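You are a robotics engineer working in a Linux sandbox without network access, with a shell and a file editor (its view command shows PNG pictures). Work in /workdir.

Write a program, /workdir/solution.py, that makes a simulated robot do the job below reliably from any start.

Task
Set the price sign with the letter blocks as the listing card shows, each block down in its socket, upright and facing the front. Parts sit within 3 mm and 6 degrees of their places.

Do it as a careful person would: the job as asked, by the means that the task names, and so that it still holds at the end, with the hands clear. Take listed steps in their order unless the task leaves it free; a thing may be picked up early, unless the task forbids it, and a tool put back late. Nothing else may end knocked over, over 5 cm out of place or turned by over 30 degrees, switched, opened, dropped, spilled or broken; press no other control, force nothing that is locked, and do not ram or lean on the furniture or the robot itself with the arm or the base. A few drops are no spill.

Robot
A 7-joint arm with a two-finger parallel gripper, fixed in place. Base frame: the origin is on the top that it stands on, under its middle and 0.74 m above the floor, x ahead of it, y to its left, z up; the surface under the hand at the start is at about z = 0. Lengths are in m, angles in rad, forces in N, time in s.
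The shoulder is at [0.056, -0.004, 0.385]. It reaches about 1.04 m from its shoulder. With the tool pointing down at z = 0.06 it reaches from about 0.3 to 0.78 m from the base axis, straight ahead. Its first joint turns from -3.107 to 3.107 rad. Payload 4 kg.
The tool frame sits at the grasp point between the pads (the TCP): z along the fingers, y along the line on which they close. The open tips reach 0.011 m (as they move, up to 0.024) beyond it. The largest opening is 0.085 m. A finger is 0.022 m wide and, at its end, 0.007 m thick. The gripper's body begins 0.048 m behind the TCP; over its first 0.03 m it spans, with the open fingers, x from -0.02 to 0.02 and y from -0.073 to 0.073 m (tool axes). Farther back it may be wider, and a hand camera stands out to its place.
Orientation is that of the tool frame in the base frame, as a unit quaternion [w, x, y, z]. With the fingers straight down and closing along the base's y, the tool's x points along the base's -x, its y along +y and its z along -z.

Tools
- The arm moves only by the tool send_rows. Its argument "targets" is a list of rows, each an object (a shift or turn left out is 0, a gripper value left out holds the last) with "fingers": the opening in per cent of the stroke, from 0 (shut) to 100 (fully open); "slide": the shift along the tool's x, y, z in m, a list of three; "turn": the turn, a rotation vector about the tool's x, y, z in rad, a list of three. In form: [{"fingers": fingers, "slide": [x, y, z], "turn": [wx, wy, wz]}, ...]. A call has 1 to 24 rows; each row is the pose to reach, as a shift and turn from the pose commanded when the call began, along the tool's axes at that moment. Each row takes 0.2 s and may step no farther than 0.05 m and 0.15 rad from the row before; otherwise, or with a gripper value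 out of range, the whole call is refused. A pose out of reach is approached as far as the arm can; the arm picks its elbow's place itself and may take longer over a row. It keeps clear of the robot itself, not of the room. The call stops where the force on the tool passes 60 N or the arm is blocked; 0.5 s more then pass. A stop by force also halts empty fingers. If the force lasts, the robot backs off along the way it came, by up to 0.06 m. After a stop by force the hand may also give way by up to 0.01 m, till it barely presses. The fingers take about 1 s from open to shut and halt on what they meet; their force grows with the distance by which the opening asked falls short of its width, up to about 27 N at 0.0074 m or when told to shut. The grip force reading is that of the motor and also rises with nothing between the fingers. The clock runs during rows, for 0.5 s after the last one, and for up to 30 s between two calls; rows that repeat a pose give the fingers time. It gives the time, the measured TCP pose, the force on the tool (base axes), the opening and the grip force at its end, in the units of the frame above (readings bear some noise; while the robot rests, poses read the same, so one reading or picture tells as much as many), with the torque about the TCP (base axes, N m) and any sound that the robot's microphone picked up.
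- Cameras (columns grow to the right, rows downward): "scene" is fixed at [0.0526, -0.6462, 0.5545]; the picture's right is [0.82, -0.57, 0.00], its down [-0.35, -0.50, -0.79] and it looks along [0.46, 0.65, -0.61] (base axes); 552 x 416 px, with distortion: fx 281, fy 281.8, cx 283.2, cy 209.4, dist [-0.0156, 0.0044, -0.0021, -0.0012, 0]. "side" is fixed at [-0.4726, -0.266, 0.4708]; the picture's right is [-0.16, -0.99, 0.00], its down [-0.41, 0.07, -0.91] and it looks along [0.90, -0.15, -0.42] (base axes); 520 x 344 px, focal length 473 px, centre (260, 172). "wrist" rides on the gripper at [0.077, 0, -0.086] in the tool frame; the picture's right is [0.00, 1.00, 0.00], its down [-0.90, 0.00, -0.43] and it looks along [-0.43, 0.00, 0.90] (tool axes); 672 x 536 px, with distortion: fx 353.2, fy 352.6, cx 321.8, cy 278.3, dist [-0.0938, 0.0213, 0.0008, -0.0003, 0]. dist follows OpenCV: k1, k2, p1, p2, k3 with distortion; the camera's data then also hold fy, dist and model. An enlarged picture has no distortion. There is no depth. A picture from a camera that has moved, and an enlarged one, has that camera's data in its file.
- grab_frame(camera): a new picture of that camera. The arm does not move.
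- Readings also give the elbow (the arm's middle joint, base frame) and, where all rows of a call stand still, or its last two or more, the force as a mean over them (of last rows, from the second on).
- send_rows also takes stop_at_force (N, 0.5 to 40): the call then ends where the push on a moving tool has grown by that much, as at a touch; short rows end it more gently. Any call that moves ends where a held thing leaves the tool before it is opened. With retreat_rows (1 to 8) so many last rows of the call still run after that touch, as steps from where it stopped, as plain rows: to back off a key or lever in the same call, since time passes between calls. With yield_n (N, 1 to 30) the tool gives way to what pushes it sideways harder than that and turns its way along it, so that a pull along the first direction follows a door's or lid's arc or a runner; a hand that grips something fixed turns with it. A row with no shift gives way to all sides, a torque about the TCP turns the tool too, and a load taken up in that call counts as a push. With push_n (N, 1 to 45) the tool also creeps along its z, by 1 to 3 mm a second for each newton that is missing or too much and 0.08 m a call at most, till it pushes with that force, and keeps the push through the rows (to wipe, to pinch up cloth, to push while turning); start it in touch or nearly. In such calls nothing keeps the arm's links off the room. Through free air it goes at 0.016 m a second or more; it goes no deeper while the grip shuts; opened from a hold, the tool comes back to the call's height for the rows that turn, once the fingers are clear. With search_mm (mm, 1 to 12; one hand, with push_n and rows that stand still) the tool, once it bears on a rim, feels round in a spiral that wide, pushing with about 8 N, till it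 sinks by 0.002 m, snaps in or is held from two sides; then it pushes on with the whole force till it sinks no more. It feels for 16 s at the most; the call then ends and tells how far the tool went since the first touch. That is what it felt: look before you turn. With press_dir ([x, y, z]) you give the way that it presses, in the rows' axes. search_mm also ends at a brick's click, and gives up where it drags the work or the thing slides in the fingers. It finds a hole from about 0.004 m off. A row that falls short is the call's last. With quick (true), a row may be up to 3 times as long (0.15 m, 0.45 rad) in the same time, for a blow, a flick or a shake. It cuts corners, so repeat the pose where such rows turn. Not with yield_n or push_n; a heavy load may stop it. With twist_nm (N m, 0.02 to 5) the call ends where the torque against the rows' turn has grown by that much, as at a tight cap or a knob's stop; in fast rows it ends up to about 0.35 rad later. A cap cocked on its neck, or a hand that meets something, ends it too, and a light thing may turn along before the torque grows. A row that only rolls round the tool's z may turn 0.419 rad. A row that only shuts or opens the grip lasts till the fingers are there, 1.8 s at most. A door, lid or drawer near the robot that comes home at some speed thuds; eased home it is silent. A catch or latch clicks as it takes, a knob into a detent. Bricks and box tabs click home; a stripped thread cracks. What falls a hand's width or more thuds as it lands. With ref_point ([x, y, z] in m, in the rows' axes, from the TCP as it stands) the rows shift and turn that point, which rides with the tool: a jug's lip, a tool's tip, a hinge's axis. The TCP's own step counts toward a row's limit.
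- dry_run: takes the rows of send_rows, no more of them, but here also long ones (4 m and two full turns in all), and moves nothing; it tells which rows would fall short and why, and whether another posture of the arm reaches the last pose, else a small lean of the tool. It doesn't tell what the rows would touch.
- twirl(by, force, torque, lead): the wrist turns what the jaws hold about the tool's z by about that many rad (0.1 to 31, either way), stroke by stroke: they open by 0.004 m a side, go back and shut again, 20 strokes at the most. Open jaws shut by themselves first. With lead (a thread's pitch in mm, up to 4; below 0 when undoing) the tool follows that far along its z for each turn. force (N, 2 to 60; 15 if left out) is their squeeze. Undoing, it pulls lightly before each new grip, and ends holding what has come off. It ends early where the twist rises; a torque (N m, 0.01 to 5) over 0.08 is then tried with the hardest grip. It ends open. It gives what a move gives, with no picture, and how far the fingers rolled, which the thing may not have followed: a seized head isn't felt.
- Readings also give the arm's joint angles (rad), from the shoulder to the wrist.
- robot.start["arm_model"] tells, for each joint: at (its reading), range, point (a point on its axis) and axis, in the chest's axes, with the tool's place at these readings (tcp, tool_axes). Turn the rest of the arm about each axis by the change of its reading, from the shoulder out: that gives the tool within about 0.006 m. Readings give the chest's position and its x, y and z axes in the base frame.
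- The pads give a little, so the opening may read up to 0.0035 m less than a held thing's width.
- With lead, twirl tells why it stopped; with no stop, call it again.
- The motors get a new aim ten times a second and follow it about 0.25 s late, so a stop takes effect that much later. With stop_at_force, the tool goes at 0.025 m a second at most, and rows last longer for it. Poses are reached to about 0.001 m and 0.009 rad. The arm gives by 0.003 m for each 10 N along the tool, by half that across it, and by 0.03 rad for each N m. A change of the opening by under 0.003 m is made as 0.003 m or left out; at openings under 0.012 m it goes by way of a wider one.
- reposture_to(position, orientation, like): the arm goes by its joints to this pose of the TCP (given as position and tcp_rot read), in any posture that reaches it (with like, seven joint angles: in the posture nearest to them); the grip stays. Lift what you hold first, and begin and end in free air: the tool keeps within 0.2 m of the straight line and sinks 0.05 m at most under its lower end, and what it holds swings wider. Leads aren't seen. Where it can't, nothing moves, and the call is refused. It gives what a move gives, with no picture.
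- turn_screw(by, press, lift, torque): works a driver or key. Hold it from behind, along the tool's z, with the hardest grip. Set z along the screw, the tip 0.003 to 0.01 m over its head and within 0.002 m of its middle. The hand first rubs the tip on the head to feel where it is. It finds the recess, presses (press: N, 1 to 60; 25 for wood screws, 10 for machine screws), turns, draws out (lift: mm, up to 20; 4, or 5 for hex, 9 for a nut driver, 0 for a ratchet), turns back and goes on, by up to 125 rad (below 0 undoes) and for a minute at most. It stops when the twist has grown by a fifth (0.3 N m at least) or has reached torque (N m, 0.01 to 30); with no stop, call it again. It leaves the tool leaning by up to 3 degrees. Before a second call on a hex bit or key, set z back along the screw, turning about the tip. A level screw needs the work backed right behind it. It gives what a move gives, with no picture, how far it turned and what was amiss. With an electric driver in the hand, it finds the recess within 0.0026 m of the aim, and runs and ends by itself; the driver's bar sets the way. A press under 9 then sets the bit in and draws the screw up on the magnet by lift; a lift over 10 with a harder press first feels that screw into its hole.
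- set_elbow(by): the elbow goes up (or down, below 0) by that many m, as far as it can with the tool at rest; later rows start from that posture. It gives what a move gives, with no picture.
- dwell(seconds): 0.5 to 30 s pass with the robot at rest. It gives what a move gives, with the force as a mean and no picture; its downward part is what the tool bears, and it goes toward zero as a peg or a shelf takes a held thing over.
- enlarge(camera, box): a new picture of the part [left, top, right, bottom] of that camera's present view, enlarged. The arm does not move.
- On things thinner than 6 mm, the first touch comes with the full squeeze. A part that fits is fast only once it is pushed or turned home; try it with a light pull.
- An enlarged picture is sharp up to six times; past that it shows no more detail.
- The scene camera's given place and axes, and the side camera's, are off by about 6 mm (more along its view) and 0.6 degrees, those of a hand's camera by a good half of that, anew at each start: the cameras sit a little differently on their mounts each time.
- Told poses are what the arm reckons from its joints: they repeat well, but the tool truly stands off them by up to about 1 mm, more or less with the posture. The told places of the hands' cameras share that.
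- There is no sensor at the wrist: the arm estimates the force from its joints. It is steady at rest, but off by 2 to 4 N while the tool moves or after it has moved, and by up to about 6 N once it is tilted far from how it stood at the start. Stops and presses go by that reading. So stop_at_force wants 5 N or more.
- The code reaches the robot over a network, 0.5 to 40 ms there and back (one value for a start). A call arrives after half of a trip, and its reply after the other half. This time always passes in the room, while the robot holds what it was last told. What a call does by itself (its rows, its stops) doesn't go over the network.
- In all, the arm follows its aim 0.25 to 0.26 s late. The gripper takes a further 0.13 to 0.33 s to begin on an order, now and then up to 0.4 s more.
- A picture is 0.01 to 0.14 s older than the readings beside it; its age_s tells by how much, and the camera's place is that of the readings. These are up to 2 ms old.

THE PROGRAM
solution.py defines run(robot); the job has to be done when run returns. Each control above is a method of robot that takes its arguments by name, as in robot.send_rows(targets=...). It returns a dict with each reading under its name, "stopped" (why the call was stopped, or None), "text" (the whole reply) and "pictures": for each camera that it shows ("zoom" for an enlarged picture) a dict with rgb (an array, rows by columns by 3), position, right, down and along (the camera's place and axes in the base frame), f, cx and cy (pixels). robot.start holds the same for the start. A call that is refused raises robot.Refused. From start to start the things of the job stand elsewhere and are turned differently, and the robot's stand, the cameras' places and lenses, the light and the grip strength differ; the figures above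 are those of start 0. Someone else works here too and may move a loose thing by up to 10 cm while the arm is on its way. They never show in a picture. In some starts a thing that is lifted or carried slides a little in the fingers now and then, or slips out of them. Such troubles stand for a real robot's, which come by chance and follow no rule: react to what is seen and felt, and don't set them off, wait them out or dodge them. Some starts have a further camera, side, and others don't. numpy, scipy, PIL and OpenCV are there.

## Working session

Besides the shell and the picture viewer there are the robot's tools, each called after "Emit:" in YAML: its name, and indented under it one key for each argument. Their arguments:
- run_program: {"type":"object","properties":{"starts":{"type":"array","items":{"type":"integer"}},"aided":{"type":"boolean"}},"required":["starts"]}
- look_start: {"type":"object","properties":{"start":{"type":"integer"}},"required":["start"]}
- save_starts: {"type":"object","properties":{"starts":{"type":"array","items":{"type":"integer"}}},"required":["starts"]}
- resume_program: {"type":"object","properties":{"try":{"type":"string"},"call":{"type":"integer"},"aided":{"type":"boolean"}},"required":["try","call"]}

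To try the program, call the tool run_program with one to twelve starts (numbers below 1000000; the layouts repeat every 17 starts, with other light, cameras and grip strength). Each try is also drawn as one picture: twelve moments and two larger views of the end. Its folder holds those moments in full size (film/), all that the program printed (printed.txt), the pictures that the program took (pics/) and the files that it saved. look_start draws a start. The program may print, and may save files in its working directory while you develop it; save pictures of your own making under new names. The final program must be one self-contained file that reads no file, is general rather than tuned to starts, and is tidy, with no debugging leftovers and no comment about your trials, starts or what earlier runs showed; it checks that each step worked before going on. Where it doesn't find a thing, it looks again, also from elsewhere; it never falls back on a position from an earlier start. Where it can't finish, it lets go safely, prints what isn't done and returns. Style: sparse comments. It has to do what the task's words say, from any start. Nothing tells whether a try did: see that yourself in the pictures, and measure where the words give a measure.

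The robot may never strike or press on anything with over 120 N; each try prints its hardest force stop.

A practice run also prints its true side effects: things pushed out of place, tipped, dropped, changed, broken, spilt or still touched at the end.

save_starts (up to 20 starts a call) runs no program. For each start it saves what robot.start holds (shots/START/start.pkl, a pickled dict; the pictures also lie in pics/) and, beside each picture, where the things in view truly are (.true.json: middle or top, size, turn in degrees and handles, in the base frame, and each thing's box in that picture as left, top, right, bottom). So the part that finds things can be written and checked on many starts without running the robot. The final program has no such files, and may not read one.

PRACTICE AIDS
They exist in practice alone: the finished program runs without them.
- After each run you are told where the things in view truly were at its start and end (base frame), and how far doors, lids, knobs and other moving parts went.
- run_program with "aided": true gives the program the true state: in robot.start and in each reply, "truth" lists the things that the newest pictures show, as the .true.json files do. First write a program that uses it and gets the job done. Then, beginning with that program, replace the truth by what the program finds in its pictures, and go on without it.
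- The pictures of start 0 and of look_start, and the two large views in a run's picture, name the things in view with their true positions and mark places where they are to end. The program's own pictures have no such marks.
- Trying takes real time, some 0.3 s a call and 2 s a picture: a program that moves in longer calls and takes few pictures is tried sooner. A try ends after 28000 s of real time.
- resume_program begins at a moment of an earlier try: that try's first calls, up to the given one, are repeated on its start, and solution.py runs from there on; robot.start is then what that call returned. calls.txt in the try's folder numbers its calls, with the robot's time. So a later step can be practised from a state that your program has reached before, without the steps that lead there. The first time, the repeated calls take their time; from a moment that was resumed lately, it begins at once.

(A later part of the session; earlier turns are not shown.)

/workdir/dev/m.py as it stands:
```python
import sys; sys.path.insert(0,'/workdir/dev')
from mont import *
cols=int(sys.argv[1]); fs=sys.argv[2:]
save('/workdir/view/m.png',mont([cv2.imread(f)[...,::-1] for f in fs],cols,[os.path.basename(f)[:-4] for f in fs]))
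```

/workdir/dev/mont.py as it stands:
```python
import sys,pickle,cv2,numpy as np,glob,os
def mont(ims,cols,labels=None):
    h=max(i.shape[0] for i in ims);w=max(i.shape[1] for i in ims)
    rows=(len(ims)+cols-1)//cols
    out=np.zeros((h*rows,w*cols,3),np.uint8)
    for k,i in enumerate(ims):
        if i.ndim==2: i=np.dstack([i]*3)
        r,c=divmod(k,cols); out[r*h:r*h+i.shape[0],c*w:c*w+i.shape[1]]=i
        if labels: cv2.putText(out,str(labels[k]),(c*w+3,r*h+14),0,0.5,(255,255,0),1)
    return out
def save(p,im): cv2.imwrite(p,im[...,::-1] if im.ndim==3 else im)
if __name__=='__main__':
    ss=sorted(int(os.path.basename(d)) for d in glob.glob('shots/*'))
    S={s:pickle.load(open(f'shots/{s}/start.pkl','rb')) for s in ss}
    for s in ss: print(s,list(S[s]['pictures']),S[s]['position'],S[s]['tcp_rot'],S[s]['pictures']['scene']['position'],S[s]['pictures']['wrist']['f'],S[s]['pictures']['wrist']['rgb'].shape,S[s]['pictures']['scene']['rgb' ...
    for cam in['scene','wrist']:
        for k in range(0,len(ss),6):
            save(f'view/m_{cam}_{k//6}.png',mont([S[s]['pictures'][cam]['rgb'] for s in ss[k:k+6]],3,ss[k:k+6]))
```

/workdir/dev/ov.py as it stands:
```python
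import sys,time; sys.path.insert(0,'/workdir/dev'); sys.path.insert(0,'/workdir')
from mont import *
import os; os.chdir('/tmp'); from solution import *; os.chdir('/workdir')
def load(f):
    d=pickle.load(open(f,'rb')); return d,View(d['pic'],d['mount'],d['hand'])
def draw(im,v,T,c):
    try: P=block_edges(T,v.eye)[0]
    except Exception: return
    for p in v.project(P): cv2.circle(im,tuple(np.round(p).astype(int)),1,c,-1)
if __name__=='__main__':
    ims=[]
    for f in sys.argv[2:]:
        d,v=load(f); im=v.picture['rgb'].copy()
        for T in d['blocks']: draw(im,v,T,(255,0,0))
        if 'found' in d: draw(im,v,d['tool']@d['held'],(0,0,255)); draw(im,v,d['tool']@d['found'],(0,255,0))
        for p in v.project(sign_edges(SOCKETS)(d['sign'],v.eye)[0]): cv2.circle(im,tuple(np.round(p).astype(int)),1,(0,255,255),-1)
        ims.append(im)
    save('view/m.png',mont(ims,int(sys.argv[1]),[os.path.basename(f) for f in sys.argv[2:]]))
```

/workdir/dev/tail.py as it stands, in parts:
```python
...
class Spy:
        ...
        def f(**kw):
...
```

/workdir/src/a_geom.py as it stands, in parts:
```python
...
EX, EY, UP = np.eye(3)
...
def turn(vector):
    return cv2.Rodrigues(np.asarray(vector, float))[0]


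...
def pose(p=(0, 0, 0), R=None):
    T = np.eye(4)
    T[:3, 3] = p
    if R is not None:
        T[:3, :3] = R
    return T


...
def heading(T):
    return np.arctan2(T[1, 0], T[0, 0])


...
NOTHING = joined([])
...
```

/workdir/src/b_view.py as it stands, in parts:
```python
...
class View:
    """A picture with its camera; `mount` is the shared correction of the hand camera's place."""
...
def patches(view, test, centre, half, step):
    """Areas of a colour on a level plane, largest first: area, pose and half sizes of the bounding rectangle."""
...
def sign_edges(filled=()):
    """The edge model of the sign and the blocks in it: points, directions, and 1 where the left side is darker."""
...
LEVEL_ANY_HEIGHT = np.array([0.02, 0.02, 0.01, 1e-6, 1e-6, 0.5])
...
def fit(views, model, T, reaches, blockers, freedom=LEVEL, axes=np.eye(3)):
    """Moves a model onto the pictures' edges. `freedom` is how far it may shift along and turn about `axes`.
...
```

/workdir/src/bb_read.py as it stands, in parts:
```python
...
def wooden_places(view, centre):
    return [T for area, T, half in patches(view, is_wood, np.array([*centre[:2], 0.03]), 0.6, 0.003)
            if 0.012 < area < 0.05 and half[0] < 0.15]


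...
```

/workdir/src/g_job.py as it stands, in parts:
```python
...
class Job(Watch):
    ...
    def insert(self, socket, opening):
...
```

Emit:
run_program:
  starts: [1,0,3]
  aided: true

```text
start 1: the program ran to its end; ended at 393 s after 244 calls; force stops 0; side effects: none; picture: runs/009_start1/film.png
truly, at the start (base frame, m): price sign base middle [0.484, -0.001, 0.022], turned 12.0 degrees; letter j block middle [0.235, 0.011, 0.027], turned -2.0 degrees; letter a block middle [0.653, 0.023, 0.027], turned -2.0 degrees; letter c block middle [0.715, 0.085, 0.027], turned -90.0 degrees; letter k block middle [0.303, 0.066, 0.027], turned -5.0 degrees; letter e block middle [0.167, -0.044, 0.027], turned -96.0 degrees; letter t block middle [0.715, -0.039, 0.027], turned 0.0 degrees; letter x block middle [0.777, 0.023, 0.027], turned -1.0 degrees; letter s block middle [0.18, 0.079, 0.027], turned -8.0 degrees; dollar sign block middle [0.29, -0.057, 0.027], turned -97.0 degrees; digit one block middle [0.777, 0.085, 0.027], turned -91.0 degrees; digit eight block middle [0.653, -0.039, 0.027], turned -2.0 degrees; letter d block middle [0.653, 0.085, 0.027], turned 88.0 degrees; digit three block middle [0.715, 0.023, 0.027], turned 92.0 degrees; second block board middle [0.715, 0.023, 0.004], turned 0.0 degrees; letter l block middle [0.777, -0.039, 0.027], turned -4.0 degrees
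truly, at the end (base frame, m): price sign base middle [0.484, -0.002, 0.022], turned 12.0 degrees; letter j block middle [0.404, 0.016, 0.051], turned 11.0 degrees; letter a block middle [0.433, 0.022, 0.051], turned 12.0 degrees; letter c block middle [0.462, 0.029, 0.051], turned 12.0 degrees; letter k block middle [0.491, 0.034, 0.051], turned 12.0 degrees; letter e block middle [0.521, 0.041, 0.051], turned 12.0 degrees; letter t block middle [0.55, 0.046, 0.051], turned 12.0 degrees; letter x block middle [0.417, -0.051, 0.029], turned 12.0 degrees; letter s block middle [0.447, -0.044, 0.029], turned 12.0 degrees; dollar sign block middle [0.505, -0.032, 0.029], turned 12.0 degrees; digit one block middle [0.535, -0.026, 0.029], turned 11.0 degrees; digit eight block middle [0.564, -0.02, 0.029], turned 11.0 degrees; letter r block middle [0.297, 0.004, 0.027], turned -98.0 degrees; letter d block middle [0.653, 0.085, 0.027], turned 88.0 degrees; digit three block middle [0.715, 0.023, 0.027], turned 92.0 degrees; second block board middle [0.715, 0.023, 0.004], turned 0.0 degrees
The sign is set as the card shows.

start 0: the program ran to its end; ended at 20 s after 19 calls; force stops 0; side effects: none; picture: runs/009_start0/film.png
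truly, at the start (base frame, m): price sign base middle [0.308, -0.373, 0.022], turned -42.0 degrees; letter j block middle [0.166, -0.142, 0.027], turned -39.0 degrees; letter a block middle [0.469, -0.446, 0.027], turned -43.0 degrees; letter c block middle [0.557, -0.441, 0.027], turned -131.0 degrees; letter k block middle [0.253, -0.139, 0.027], turned -42.0 degrees; letter e block middle [0.078, -0.145, 0.027], turned -133.0 degrees; letter t block middle [0.474, -0.534, 0.027], turned -41.0 degrees; letter x block middle [0.562, -0.528, 0.027], turned -43.0 degrees; letter s block middle [0.163, -0.055, 0.027], turned -45.0 degrees; dollar sign block middle [0.168, -0.23, 0.027], turned -134.0 degrees; digit one block middle [0.603, -0.482, 0.027], turned -133.0 degrees; digit eight block middle [0.428, -0.493, 0.027], turned -43.0 degrees; letter d block middle [0.51, -0.4, 0.027], turned 47.0 degrees; digit three block middle [0.515, -0.487, 0.027], turned 51.0 degrees; letter r block middle [0.211, -0.185, 0.027], turned -135.0 degrees; second block board middle [0.515, -0.487, 0.004], turned -42.0 degrees
truly, at the end (base frame, m): price sign base middle [0.308, -0.373, 0.022], turned -42.0 degrees; letter j block middle [0.166, -0.142, 0.027], turned -39.0 degrees; letter a block middle [0.469, -0.446, 0.027], turned -43.0 degrees; letter c block middle [0.557, -0.441, 0.027], turned -131.0 degrees; letter k block middle [0.253, -0.139, 0.027], turned -42.0 degrees; letter e block middle [0.078, -0.145, 0.027], turned -133.0 degrees; letter t block middle [0.474, -0.534, 0.027], turned -41.0 degrees; letter x block middle [0.562, -0.528, 0.027], turned -43.0 degrees; letter s block middle [0.163, -0.055, 0.027], turned -45.0 degrees; dollar sign block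 middle [0.168, -0.23, 0.027], turned -134.0 degrees; digit one block middle [0.603, -0.482, 0.027], turned -133.0 degrees; digit eight block middle [0.428, -0.493, 0.027], turned -43.0 degrees; listing card middle [0.515, -0.102, 0.133], turned -39.0 degrees; digit five block middle [0.208, -0.097, 0.027], turned -46.0 degrees; letter r block middle [0.211, -0.185, 0.027], turned -135.0 degrees
Stopped: the sign was not found.
Not done: back row, place 1; back row, place 2; back row, place 3; back row, place 4; back row, place 5; back row, place 6; front row, place 1; front row, place 2; front row, place 4; front row, place 5; front row, place 6.

start 3: the program ran to its end; ended at 22 s after 19 calls; force stops 0; side effects: none; picture: runs/009_start3/film.png
truly, at the start (base frame, m): price sign base middle [0.484, -0.02, 0.022], turned 9.0 degrees; letter j block middle [0.245, 0.023, 0.027], turned 4.0 degrees; letter a block middle [0.664, 0.02, 0.027], turned -2.0 degrees; letter c block middle [0.726, 0.081, 0.027], turned -90.0 degrees; letter k block middle [0.307, 0.085, 0.027], turned 1.0 degrees; letter e block middle [0.183, -0.039, 0.027], turned -90.0 degrees; letter t block middle [0.725, -0.043, 0.027], turned 0.0 degrees; letter x block middle [0.788, 0.019, 0.027], turned -2.0 degrees; letter s block middle [0.183, 0.085, 0.027], turned -2.0 degrees; dollar sign block middle [0.307, -0.039, 0.027], turned -91.0 degrees; digit one block middle [0.788, 0.081, 0.027], turned -92.0 degrees; digit eight block middle [0.663, -0.042, 0.027], turned -2.0 degrees; letter r block middle [0.307, 0.023, 0.027], turned -92.0 degrees; letter m block middle [0.245, -0.039, 0.027], turned -2.0 degrees; digit three block middle [0.726, 0.019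, 0.027], turned 92.0 degrees; letter l block middle [0.787, -0.043, 0.027], turned -4.0 degrees
truly, at the end (base frame, m): price sign base middle [0.484, -0.02, 0.022], turned 9.0 degrees; letter j block middle [0.245, 0.023, 0.027], turned 4.0 degrees; letter a block middle [0.664, 0.02, 0.027], turned -2.0 degrees; letter c block middle [0.726, 0.081, 0.027], turned -90.0 degrees; letter k block middle [0.307, 0.085, 0.027], turned 1.0 degrees; letter e block middle [0.183, -0.039, 0.027], turned -90.0 degrees; letter t block middle [0.725, -0.043, 0.027], turned 0.0 degrees; letter x block middle [0.788, 0.019, 0.027], turned -2.0 degrees; letter s block middle [0.183, 0.085, 0.027], turned -2.0 degrees; dollar sign block middle [0.307, -0.039, 0.027], turned -91.0 degrees; digit one block middle [0.788, 0.081, 0.027], turned -92.0 degrees; digit eight block middle [0.663, -0.042, 0.027], turned -2.0 degrees; letter r block middle [0.307, 0.023, 0.027], turned -92.0 degrees; digit five block middle [0.245, 0.085, 0.027], turned -3.0 degrees; letter m block middle [0.245, -0.039, 0.027], turned -2.0 degrees; digit two block middle [0.183, 0.023, 0.027], turned 1.0 degrees
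Stopped: the sign was not found.
Not done: back row, place 1; back row, place 2; back row, place 3; back row, place 4; back row, place 5; back row, place 6; front row, place 1; front row, place 2; front row, place 4; front row, place 5; front row, place 6.
```

```bash
cd /workdir; cut -c1-150 runs/009_start1/log.txt | sed 's/(.err.,//' | head -90; cat runs/009_start0/calls.txt | tr '\n' ';'; ls runs/009_start0/pics; python3 dev/m.py 3 $(ls runs/009_start0/pics/*wrist*.png | head -3) $(ls runs/009_start3/pics/*wrist*.png | head -3)
```

```text
  23.9 #13 find_sign -> ([484.7, -2.1, 0.0], np.float64(11.8), [5.2, 0.6, -3.5])
  31.6 #23 observe [238.6, 9.1, 48.0] gone [] new ?~(297,4,27)0.70 $~(290,-58,27)1.00 K(304,65,27)1.00 ?~(242,72,27)0.87 S(181,78,27)0.99 ?~(174,17,27
  36.8 #26 observe [715.7, 20.4, 48.0] gone [] new ?~(716,22,27)0.78 A(654,22,27)1.00 X~(778,22,27)1.00 C(716,84,27)1.00 1(778,84,27)1.00 ?~(778,-40,2
  36.8 #26 examine ('X', [777.7, 22.2, 27.0])
  51.3 #33 examine -> ('X', np.True_)
  51.3 #33 examine ('$', [290.4, -57.8, 27.0])
  62.6 #37 examine -> ('$', np.True_)
  62.6 #37 examine ('8', [653.7, -40.0, 27.0])
  69.0 #40 examine -> ('8', np.True_)
  69.0 #41 pick E direct c1.69 tilt 30>30 roll 6>77 w24
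  89.4 #51   hold d [-1.5, 0.2, 1.4] rot [1.6, -9.3, -3.9]   [-1.9, -0.0, 0.6], 0)
  91.9 #53   hold d [-0.3, 0.1, 0.1] rot [-0.0, -0.9, 5.3]   [-1.9, 0.4, 1.6], 0)
  95.1 #55 STOP 5: touch F [-0.8, 0.4, 2.6] [519.5, 53.6, 89.4]
  98.2 #56 PUSH None [519.4, 53.6, 78.2] [-3.5, 1.8, 8.3]
  98.2 #56 release off [0.9, -1.0, -0.0]
 101.3 #60 pick $ direct c0.64 tilt 7>8 roll 4>101 w24
 121.5 #70   hold d [-1.3, -0.0, 1.1] rot [-0.3, -16.0, -5.0]   [-1.4, 0.7, 0.2], 1)
 124.7 #72   hold d [-0.4, 0.4, 0.3] rot [-0.8, -5.1, -2.5]   [-2.5, 0.1, 1.4], 1)
 127.7 #74 STOP 4: touch F [-0.7, -0.6, 1.6] [505.4, -27.4, 64.1]
 130.8 #75 PUSH None [505.9, -27.5, 64.1] [-2.1, -0.3, 8.2]
 135.8 #76 STOP 3: it sank and bears again, or is held from two sides F [-1.3, 1.5, 2.6] [505.0, -28.9, 52.5]
 135.8 #76 PUSH 4 [505.0, -28.9, 52.5] [-1.3, 1.5, 2.6]
 135.8 #76 release off [-0.9, -1.9, -0.7]
 138.7 #80 pick J direct c1.04 tilt 23>23 roll -3>7 w24
 155.7 #89   hold d [-2.5, -0.0, 2.6] rot [-0.4, -36.6, -4.9]   [-2.2, 0.4, 2.9], 0)
 158.9 #92   hold d [1.9, 0.1, -2.4] rot [-0.8, 5.6, -6.8]   [0.0, 0.6, -0.5], 2)
 162.2 #94 STOP 5: touch F [0.4, -1.3, 0.8] [410.0, 17.5, 87.5]
 165.3 #95 PUSH None [410.1, 17.4, 87.4] [0.0, -2.3, 8.4]
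 171.0 #96 STOP 3: it sank and bears again, or is held from two sides F [0.5, -0.6, 2.8] [408.3, 16.4, 76.2]
 171.0 #96 PUSH 4 [408.3, 16.4, 76.2] [0.5, -0.6, 2.8]
 171.0 #96 release off [-1.7, -0.6, 0.6]
 173.9 #100 pick S direct c1.74 tilt 30>30 roll 22>84 w24
 190.7 #109   hold d [-0.6, 0.3, 0.4] rot [-2.2, 4.3, -7.3]   [-0.1, 0.3, -0.1], 0)
 194.0 #111   hold d [0.5, -0.2, -0.5] rot [1.0, 2.7, -3.2]   [0.3, 0.7, -0.7], 0)
 198.0 #113 STOP 9: touch F [-0.4, 2.7, 0.9] [445.2, -34.5, 56.0]
 198.0 #113 release off [0.2, 0.7, 0.7]
 200.9 #117 pick 1 direct c1.75 tilt 7>8 roll -95>14 w24
 222.6 #127   hold d [-1.6, -0.1, 1.6] rot [0.1, -16.9, -11.9]   [-1.1, 0.5, 2.1], 1)
 225.9 #129   hold d [0.3, 0.6, -0.2] rot [0.7, 0.9, 0.8]   [-1.0, 0.7, 1.5], 1)
 229.0 #131 STOP 5: touch F [-0.5, -0.3, 1.1] [538.4, -25.1, 66.1]
 232.2 #132 PUSH None [538.9, -25.1, 66.0] [-3.2, -0.7, 9.4]
 238.2 #133 STOP 3: it sank and bears again, or is held from two sides F [-1.0, -1.0, 2.0] [537.4, -24.9, 54.3]
 238.2 #133 PUSH 4 [537.4, -24.9, 54.3] [-1.0, -1.0, 2.0]
 238.2 #133 release off [-2.0, 0.2, -1.1]
 241.1 #137 pick X direct c0.68 tilt 8>7 roll -4>22 w24
 256.2 #146   hold d [-0.1, 0.2, 0.6] rot [1.0, -4.8, -4.0]   [-0.4, 1.1, 0.0], 0)
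 259.4 #148   hold d [0.6, 0.2, -0.5] rot [-0.1, 11.4, 0.6]   [0.4, 1.0, -0.3], 0)
 263.3 #150 STOP 8: touch F [-0.9, 1.2, 1.6] [415.8, -51.5, 56.0]
 263.3 #150 release off [0.0, -0.3, 0.4]
 266.1 #154 pick 8 direct c0.34 tilt 0>0 roll 3>14 w24
 278.9 #163   hold d [0.7, 0.4, -0.3] rot [-0.2, 2.9, -12.5]   [0.6, 1.5, 0.3], 0)
 282.1 #165   hold d [-0.4, -0.2, 0.1] rot [-0.1, -8.7, -0.4]   [0.5, 1.0, 0.4], 0)
 286.1 #167 STOP 9: touch F [-0.9, -0.2, 1.8] [564.6, -20.2, 54.2]
 286.1 #167 release off [-0.1, -0.2, 0.2]
 288.8 #171 pick C direct c0.29 tilt 0>0 roll -8>98 w24
 302.9 #180   hold d [-0.4, 0.2, 0.3] rot [-0.3, -11.7, 2.6]   [-0.9, 0.1, 0.4], 0)
 305.3 #182   hold d [-0.8, -0.1, 0.6] rot [-1.4, -11.5, 3.8]   [-2.3, 0.4, 1.0], 1)
 308.5 #184 STOP 5: touch F [0.2, 1.8, 1.8] [463.2, 28.7, 88.1]
 311.7 #185 PUSH None [462.5, 28.4, 76.9] [-2.6, -3.6, 9.3]
 311.7 #185 release off [-0.3, -0.9, -1.3]
 315.0 #189 pick A direct c0.00 tilt 0>0 roll -4>8 w24
 329.5 #198   hold d [0.3, 0.1, -0.4] rot [0.8, 42.3, 3.4]   [1.2, 0.8, -0.8], 0)
 331.9 #200   hold d [-1.0, 0.3, 1.1] rot [-0.7, -8.2, -3.1]   [0.9, 1.1, 0.5], 2)
 335.8 #202 STOP 9: touch F [-1.2, -0.6, 2.5] [435.7, 22.3, 78.3]
 335.8 #202 release off [0.9, -0.6, 0.0]
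 338.6 #206 pick K direct c0.36 tilt 7>8 roll -17>7 w24
 350.8 #215   hold d [0.3, 0.2, -0.6] rot [0.6, 2.0, -1.3]   [1.1, 0.4, -0.7], 0)
 353.3 #217   hold d [0.1, 0.1, -0.4] rot [-0.6, -0.9, 0.3]   [1.4, 1.0, -1.5], 0)
 357.2 #219 STOP 9: touch F [-1.6, -1.1, 1.5] [493.6, 34.7, 77.4]
 357.2 #219 release off [0.7, -0.2, 1.4]
 360.1 #223 pick T direct c0.00 tilt 0>0 roll 4>7 w24
 372.4 #232   hold d [-0.5, 0.4, -0.8] rot [-0.9, -21.1, -11.2]   [0.7, 1.3, -0.5], 0)
 374.9 #234   hold d [-2.4, -0.4, 2.5] rot [0.3, -10.4, 3.0]   [-1.9, 0.7, 1.9], 1)
 377.9 #236 STOP 5: touch F [-0.9, -1.4, 2.1] [552.4, 46.0, 89.2]
 381.0 #237 PUSH None [552.8, 46.1, 89.2] [-3.1, -1.6, 9.9]
 385.9 #238 STOP 3: it sank and bears again, or is held from two sides F [-1.5, -1.5, 2.0] [549.3, 45.6, 77.7]
 385.9 #238 PUSH 4 [549.3, 45.6, 77.7] [-1.5, -1.5, 2.0]
 385.9 #238 release off [-3.1, -0.2, -1.5]
 388.6 #241 inspect 
 393.1 #244 END real 298
1 1.3 s send_rows;2 2.5 s send_rows;3 10.3 s reposture_to;4 10.3 s grab_frame;5 10.3 s grab_frame;6 11.1 s send_rows;7 11.8 s reposture_to;8 11.8 s grab_frame;9 11.9 s grab_frame;10 12.0 s grab_frame;11 12.7 s send_rows;12 13.5 s reposture_to;13 13.5 s grab_frame;14 15.5 s send_rows;15 15.5 s grab_frame;16 17.5 s send_rows;17 17.5 s grab_frame;18 20.3 s send_rows;19 20.3 s grab_frame;000_scene.json
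000_scene.png
000_side.json
000_side.png
000_wrist.json
000_wrist.png
005_wrist.json
005_wrist.png
006_scene.json
006_scene.png
009_wrist.json
009_wrist.png
010_wrist.json
010_wrist.png
011_side.json
011_side.png
014_wrist.json
014_wrist.png
017_wrist.json
017_wrist.png
019_wrist.json
019_wrist.png
021_wrist.json
021_wrist.png
```

View /workdir/view/m.png

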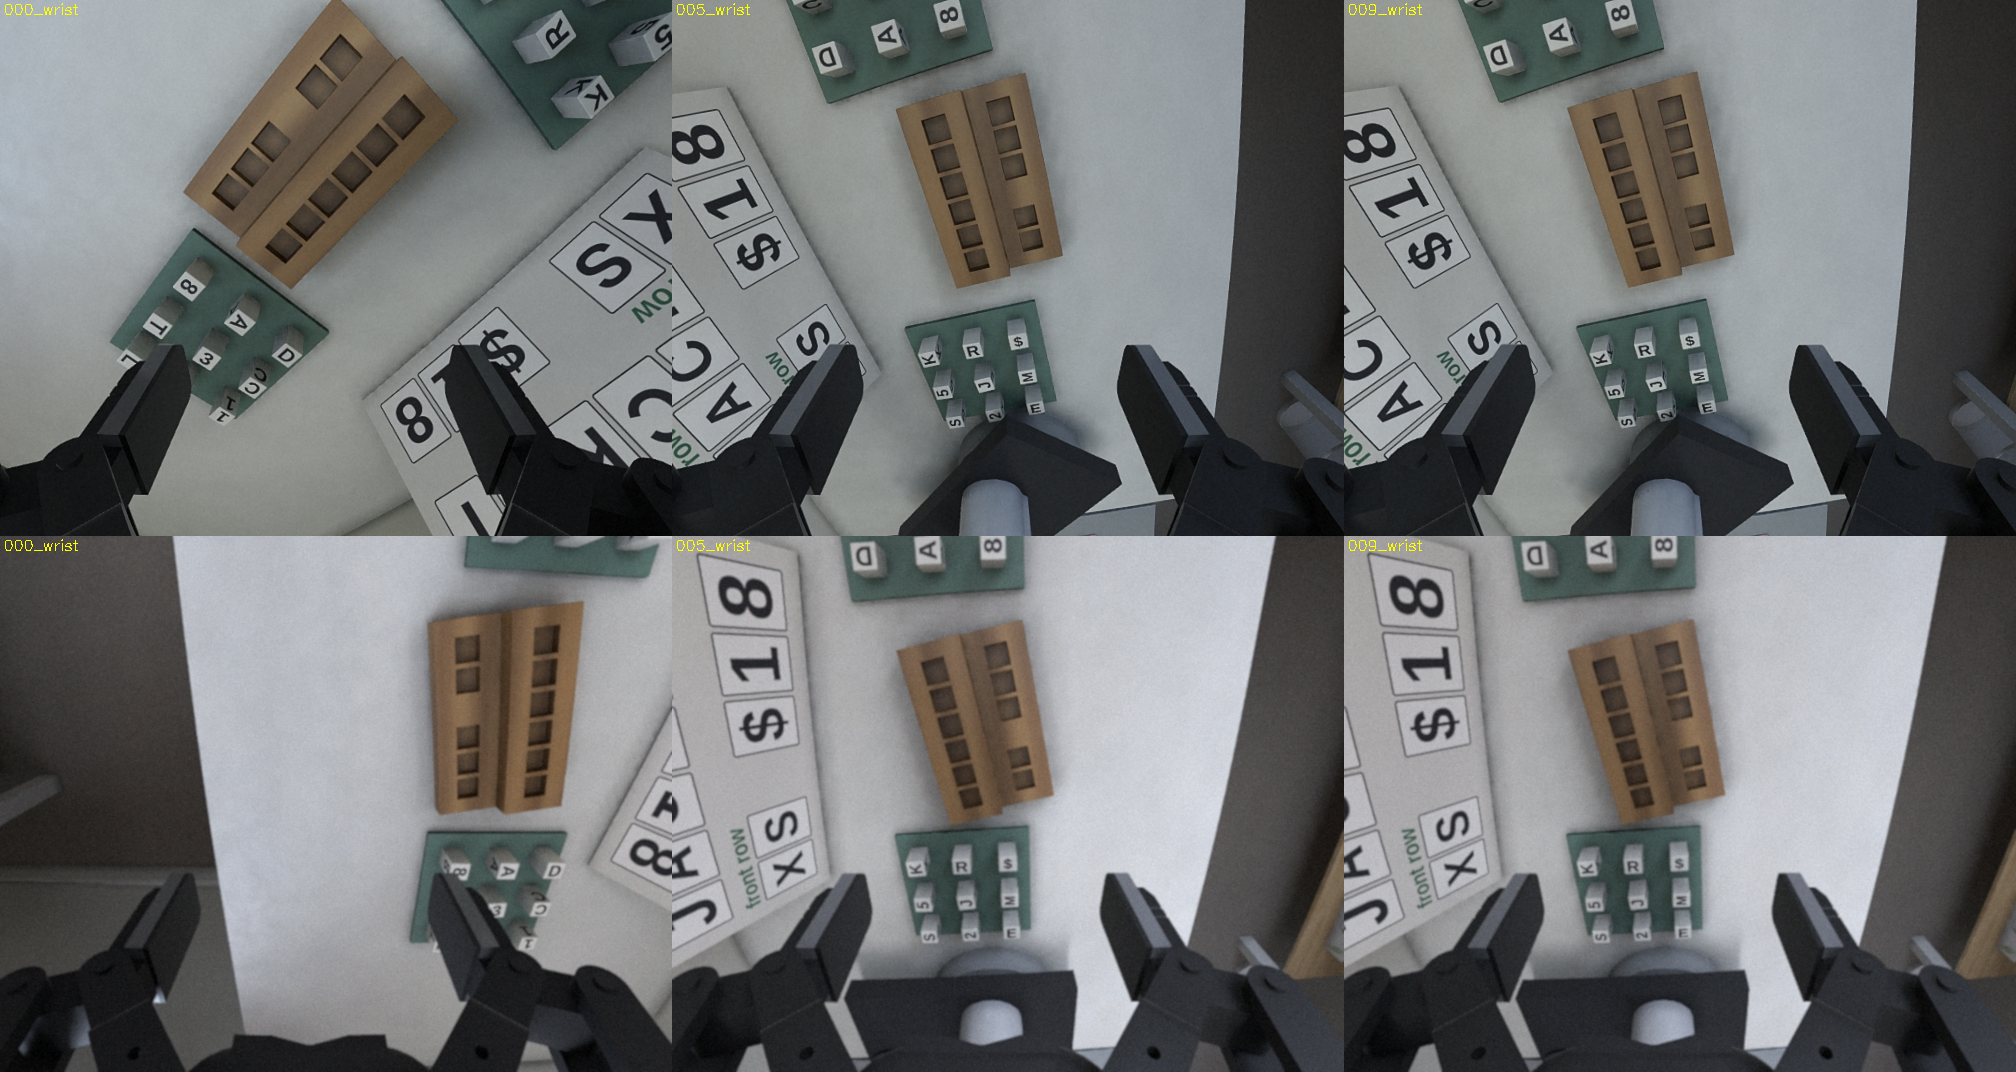

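```bash
cd /workdir; cat >> dev/ov.py <<'EOF'
def picture(f):
    import json
    d=json.load(open(f[:-4]+'.json')); d={k:(np.array(v) if isinstance(v,list) else v) for k,v in d.items()}; d['rgb']=cv2.imread(f)[...,::-1].copy(); return d
EOF
cat > dev/t_sign.py <<'EOF'
import sys; sys.path.insert(0,'/workdir/dev')
from ov import *
for s in (0,3,1):
    p=picture(f'runs/009_start{s}/pics/005_wrist.png'); v=View(p); c=v.eye
    print([(round(a,4),np.round(T[:3,3],3),round(np.degrees(heading(T)),1),np.round(h,3)) for a,T,h in patches(v,is_wood,np.array([*c[:2],.03]),.6,.003)[:2]])
    for place in wooden_places(v,c):
        for flip in (0,np.pi):
            for x,y in ((0,0),(.008,0),(-.008,0)):
                T,sh,n=fit([v],sign_edges(),place@pose([x,y,0],turn(UP*flip)),(0.008,0.005,0.003,0.002,0.002),NOTHING,LEVEL_ANY_HEIGHT)
                print('  ',flip,np.round(T[:3,3],4),round(np.degrees(heading(T)),1),round(sh,2),n)
EOF
python3 dev/t_sign.py
```

```text
[(0.0033, array([ 0.338, -0.316,  0.   ]), np.float64(141.3), array([0.091, 0.016])), (0.0001, array([ 0.28, -0.32,  0.  ]), np.float64(135.0), array([0.008, 0.004]))]
[(0.007, array([0.456, 0.017, 0.   ]), np.float64(9.5), array([0.086, 0.034])), (0.0002, array([ 0.467, -0.052,  0.   ]), np.float64(90.0), array([0.008, 0.006]))]
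[(0.0247, array([0.483, 0.005, 0.   ]), np.float64(11.3), array([0.106, 0.067]))]
   0 [ 0.4856  0.0039 -0.0042] 11.3 1.0 364
   0 [ 0.4856  0.0039 -0.0042] 11.3 1.0 364
   0 [ 0.4751  0.0018 -0.0045] 11.3 0.59 364
   3.141592653589793 [0.484  0.0043 0.0135] -168.7 0.56 364
   3.141592653589793 [0.4857 0.007  0.0016] -168.9 0.54 364
   3.141592653589793 [0.4768 0.0052 0.0009] -168.9 0.52 364
```

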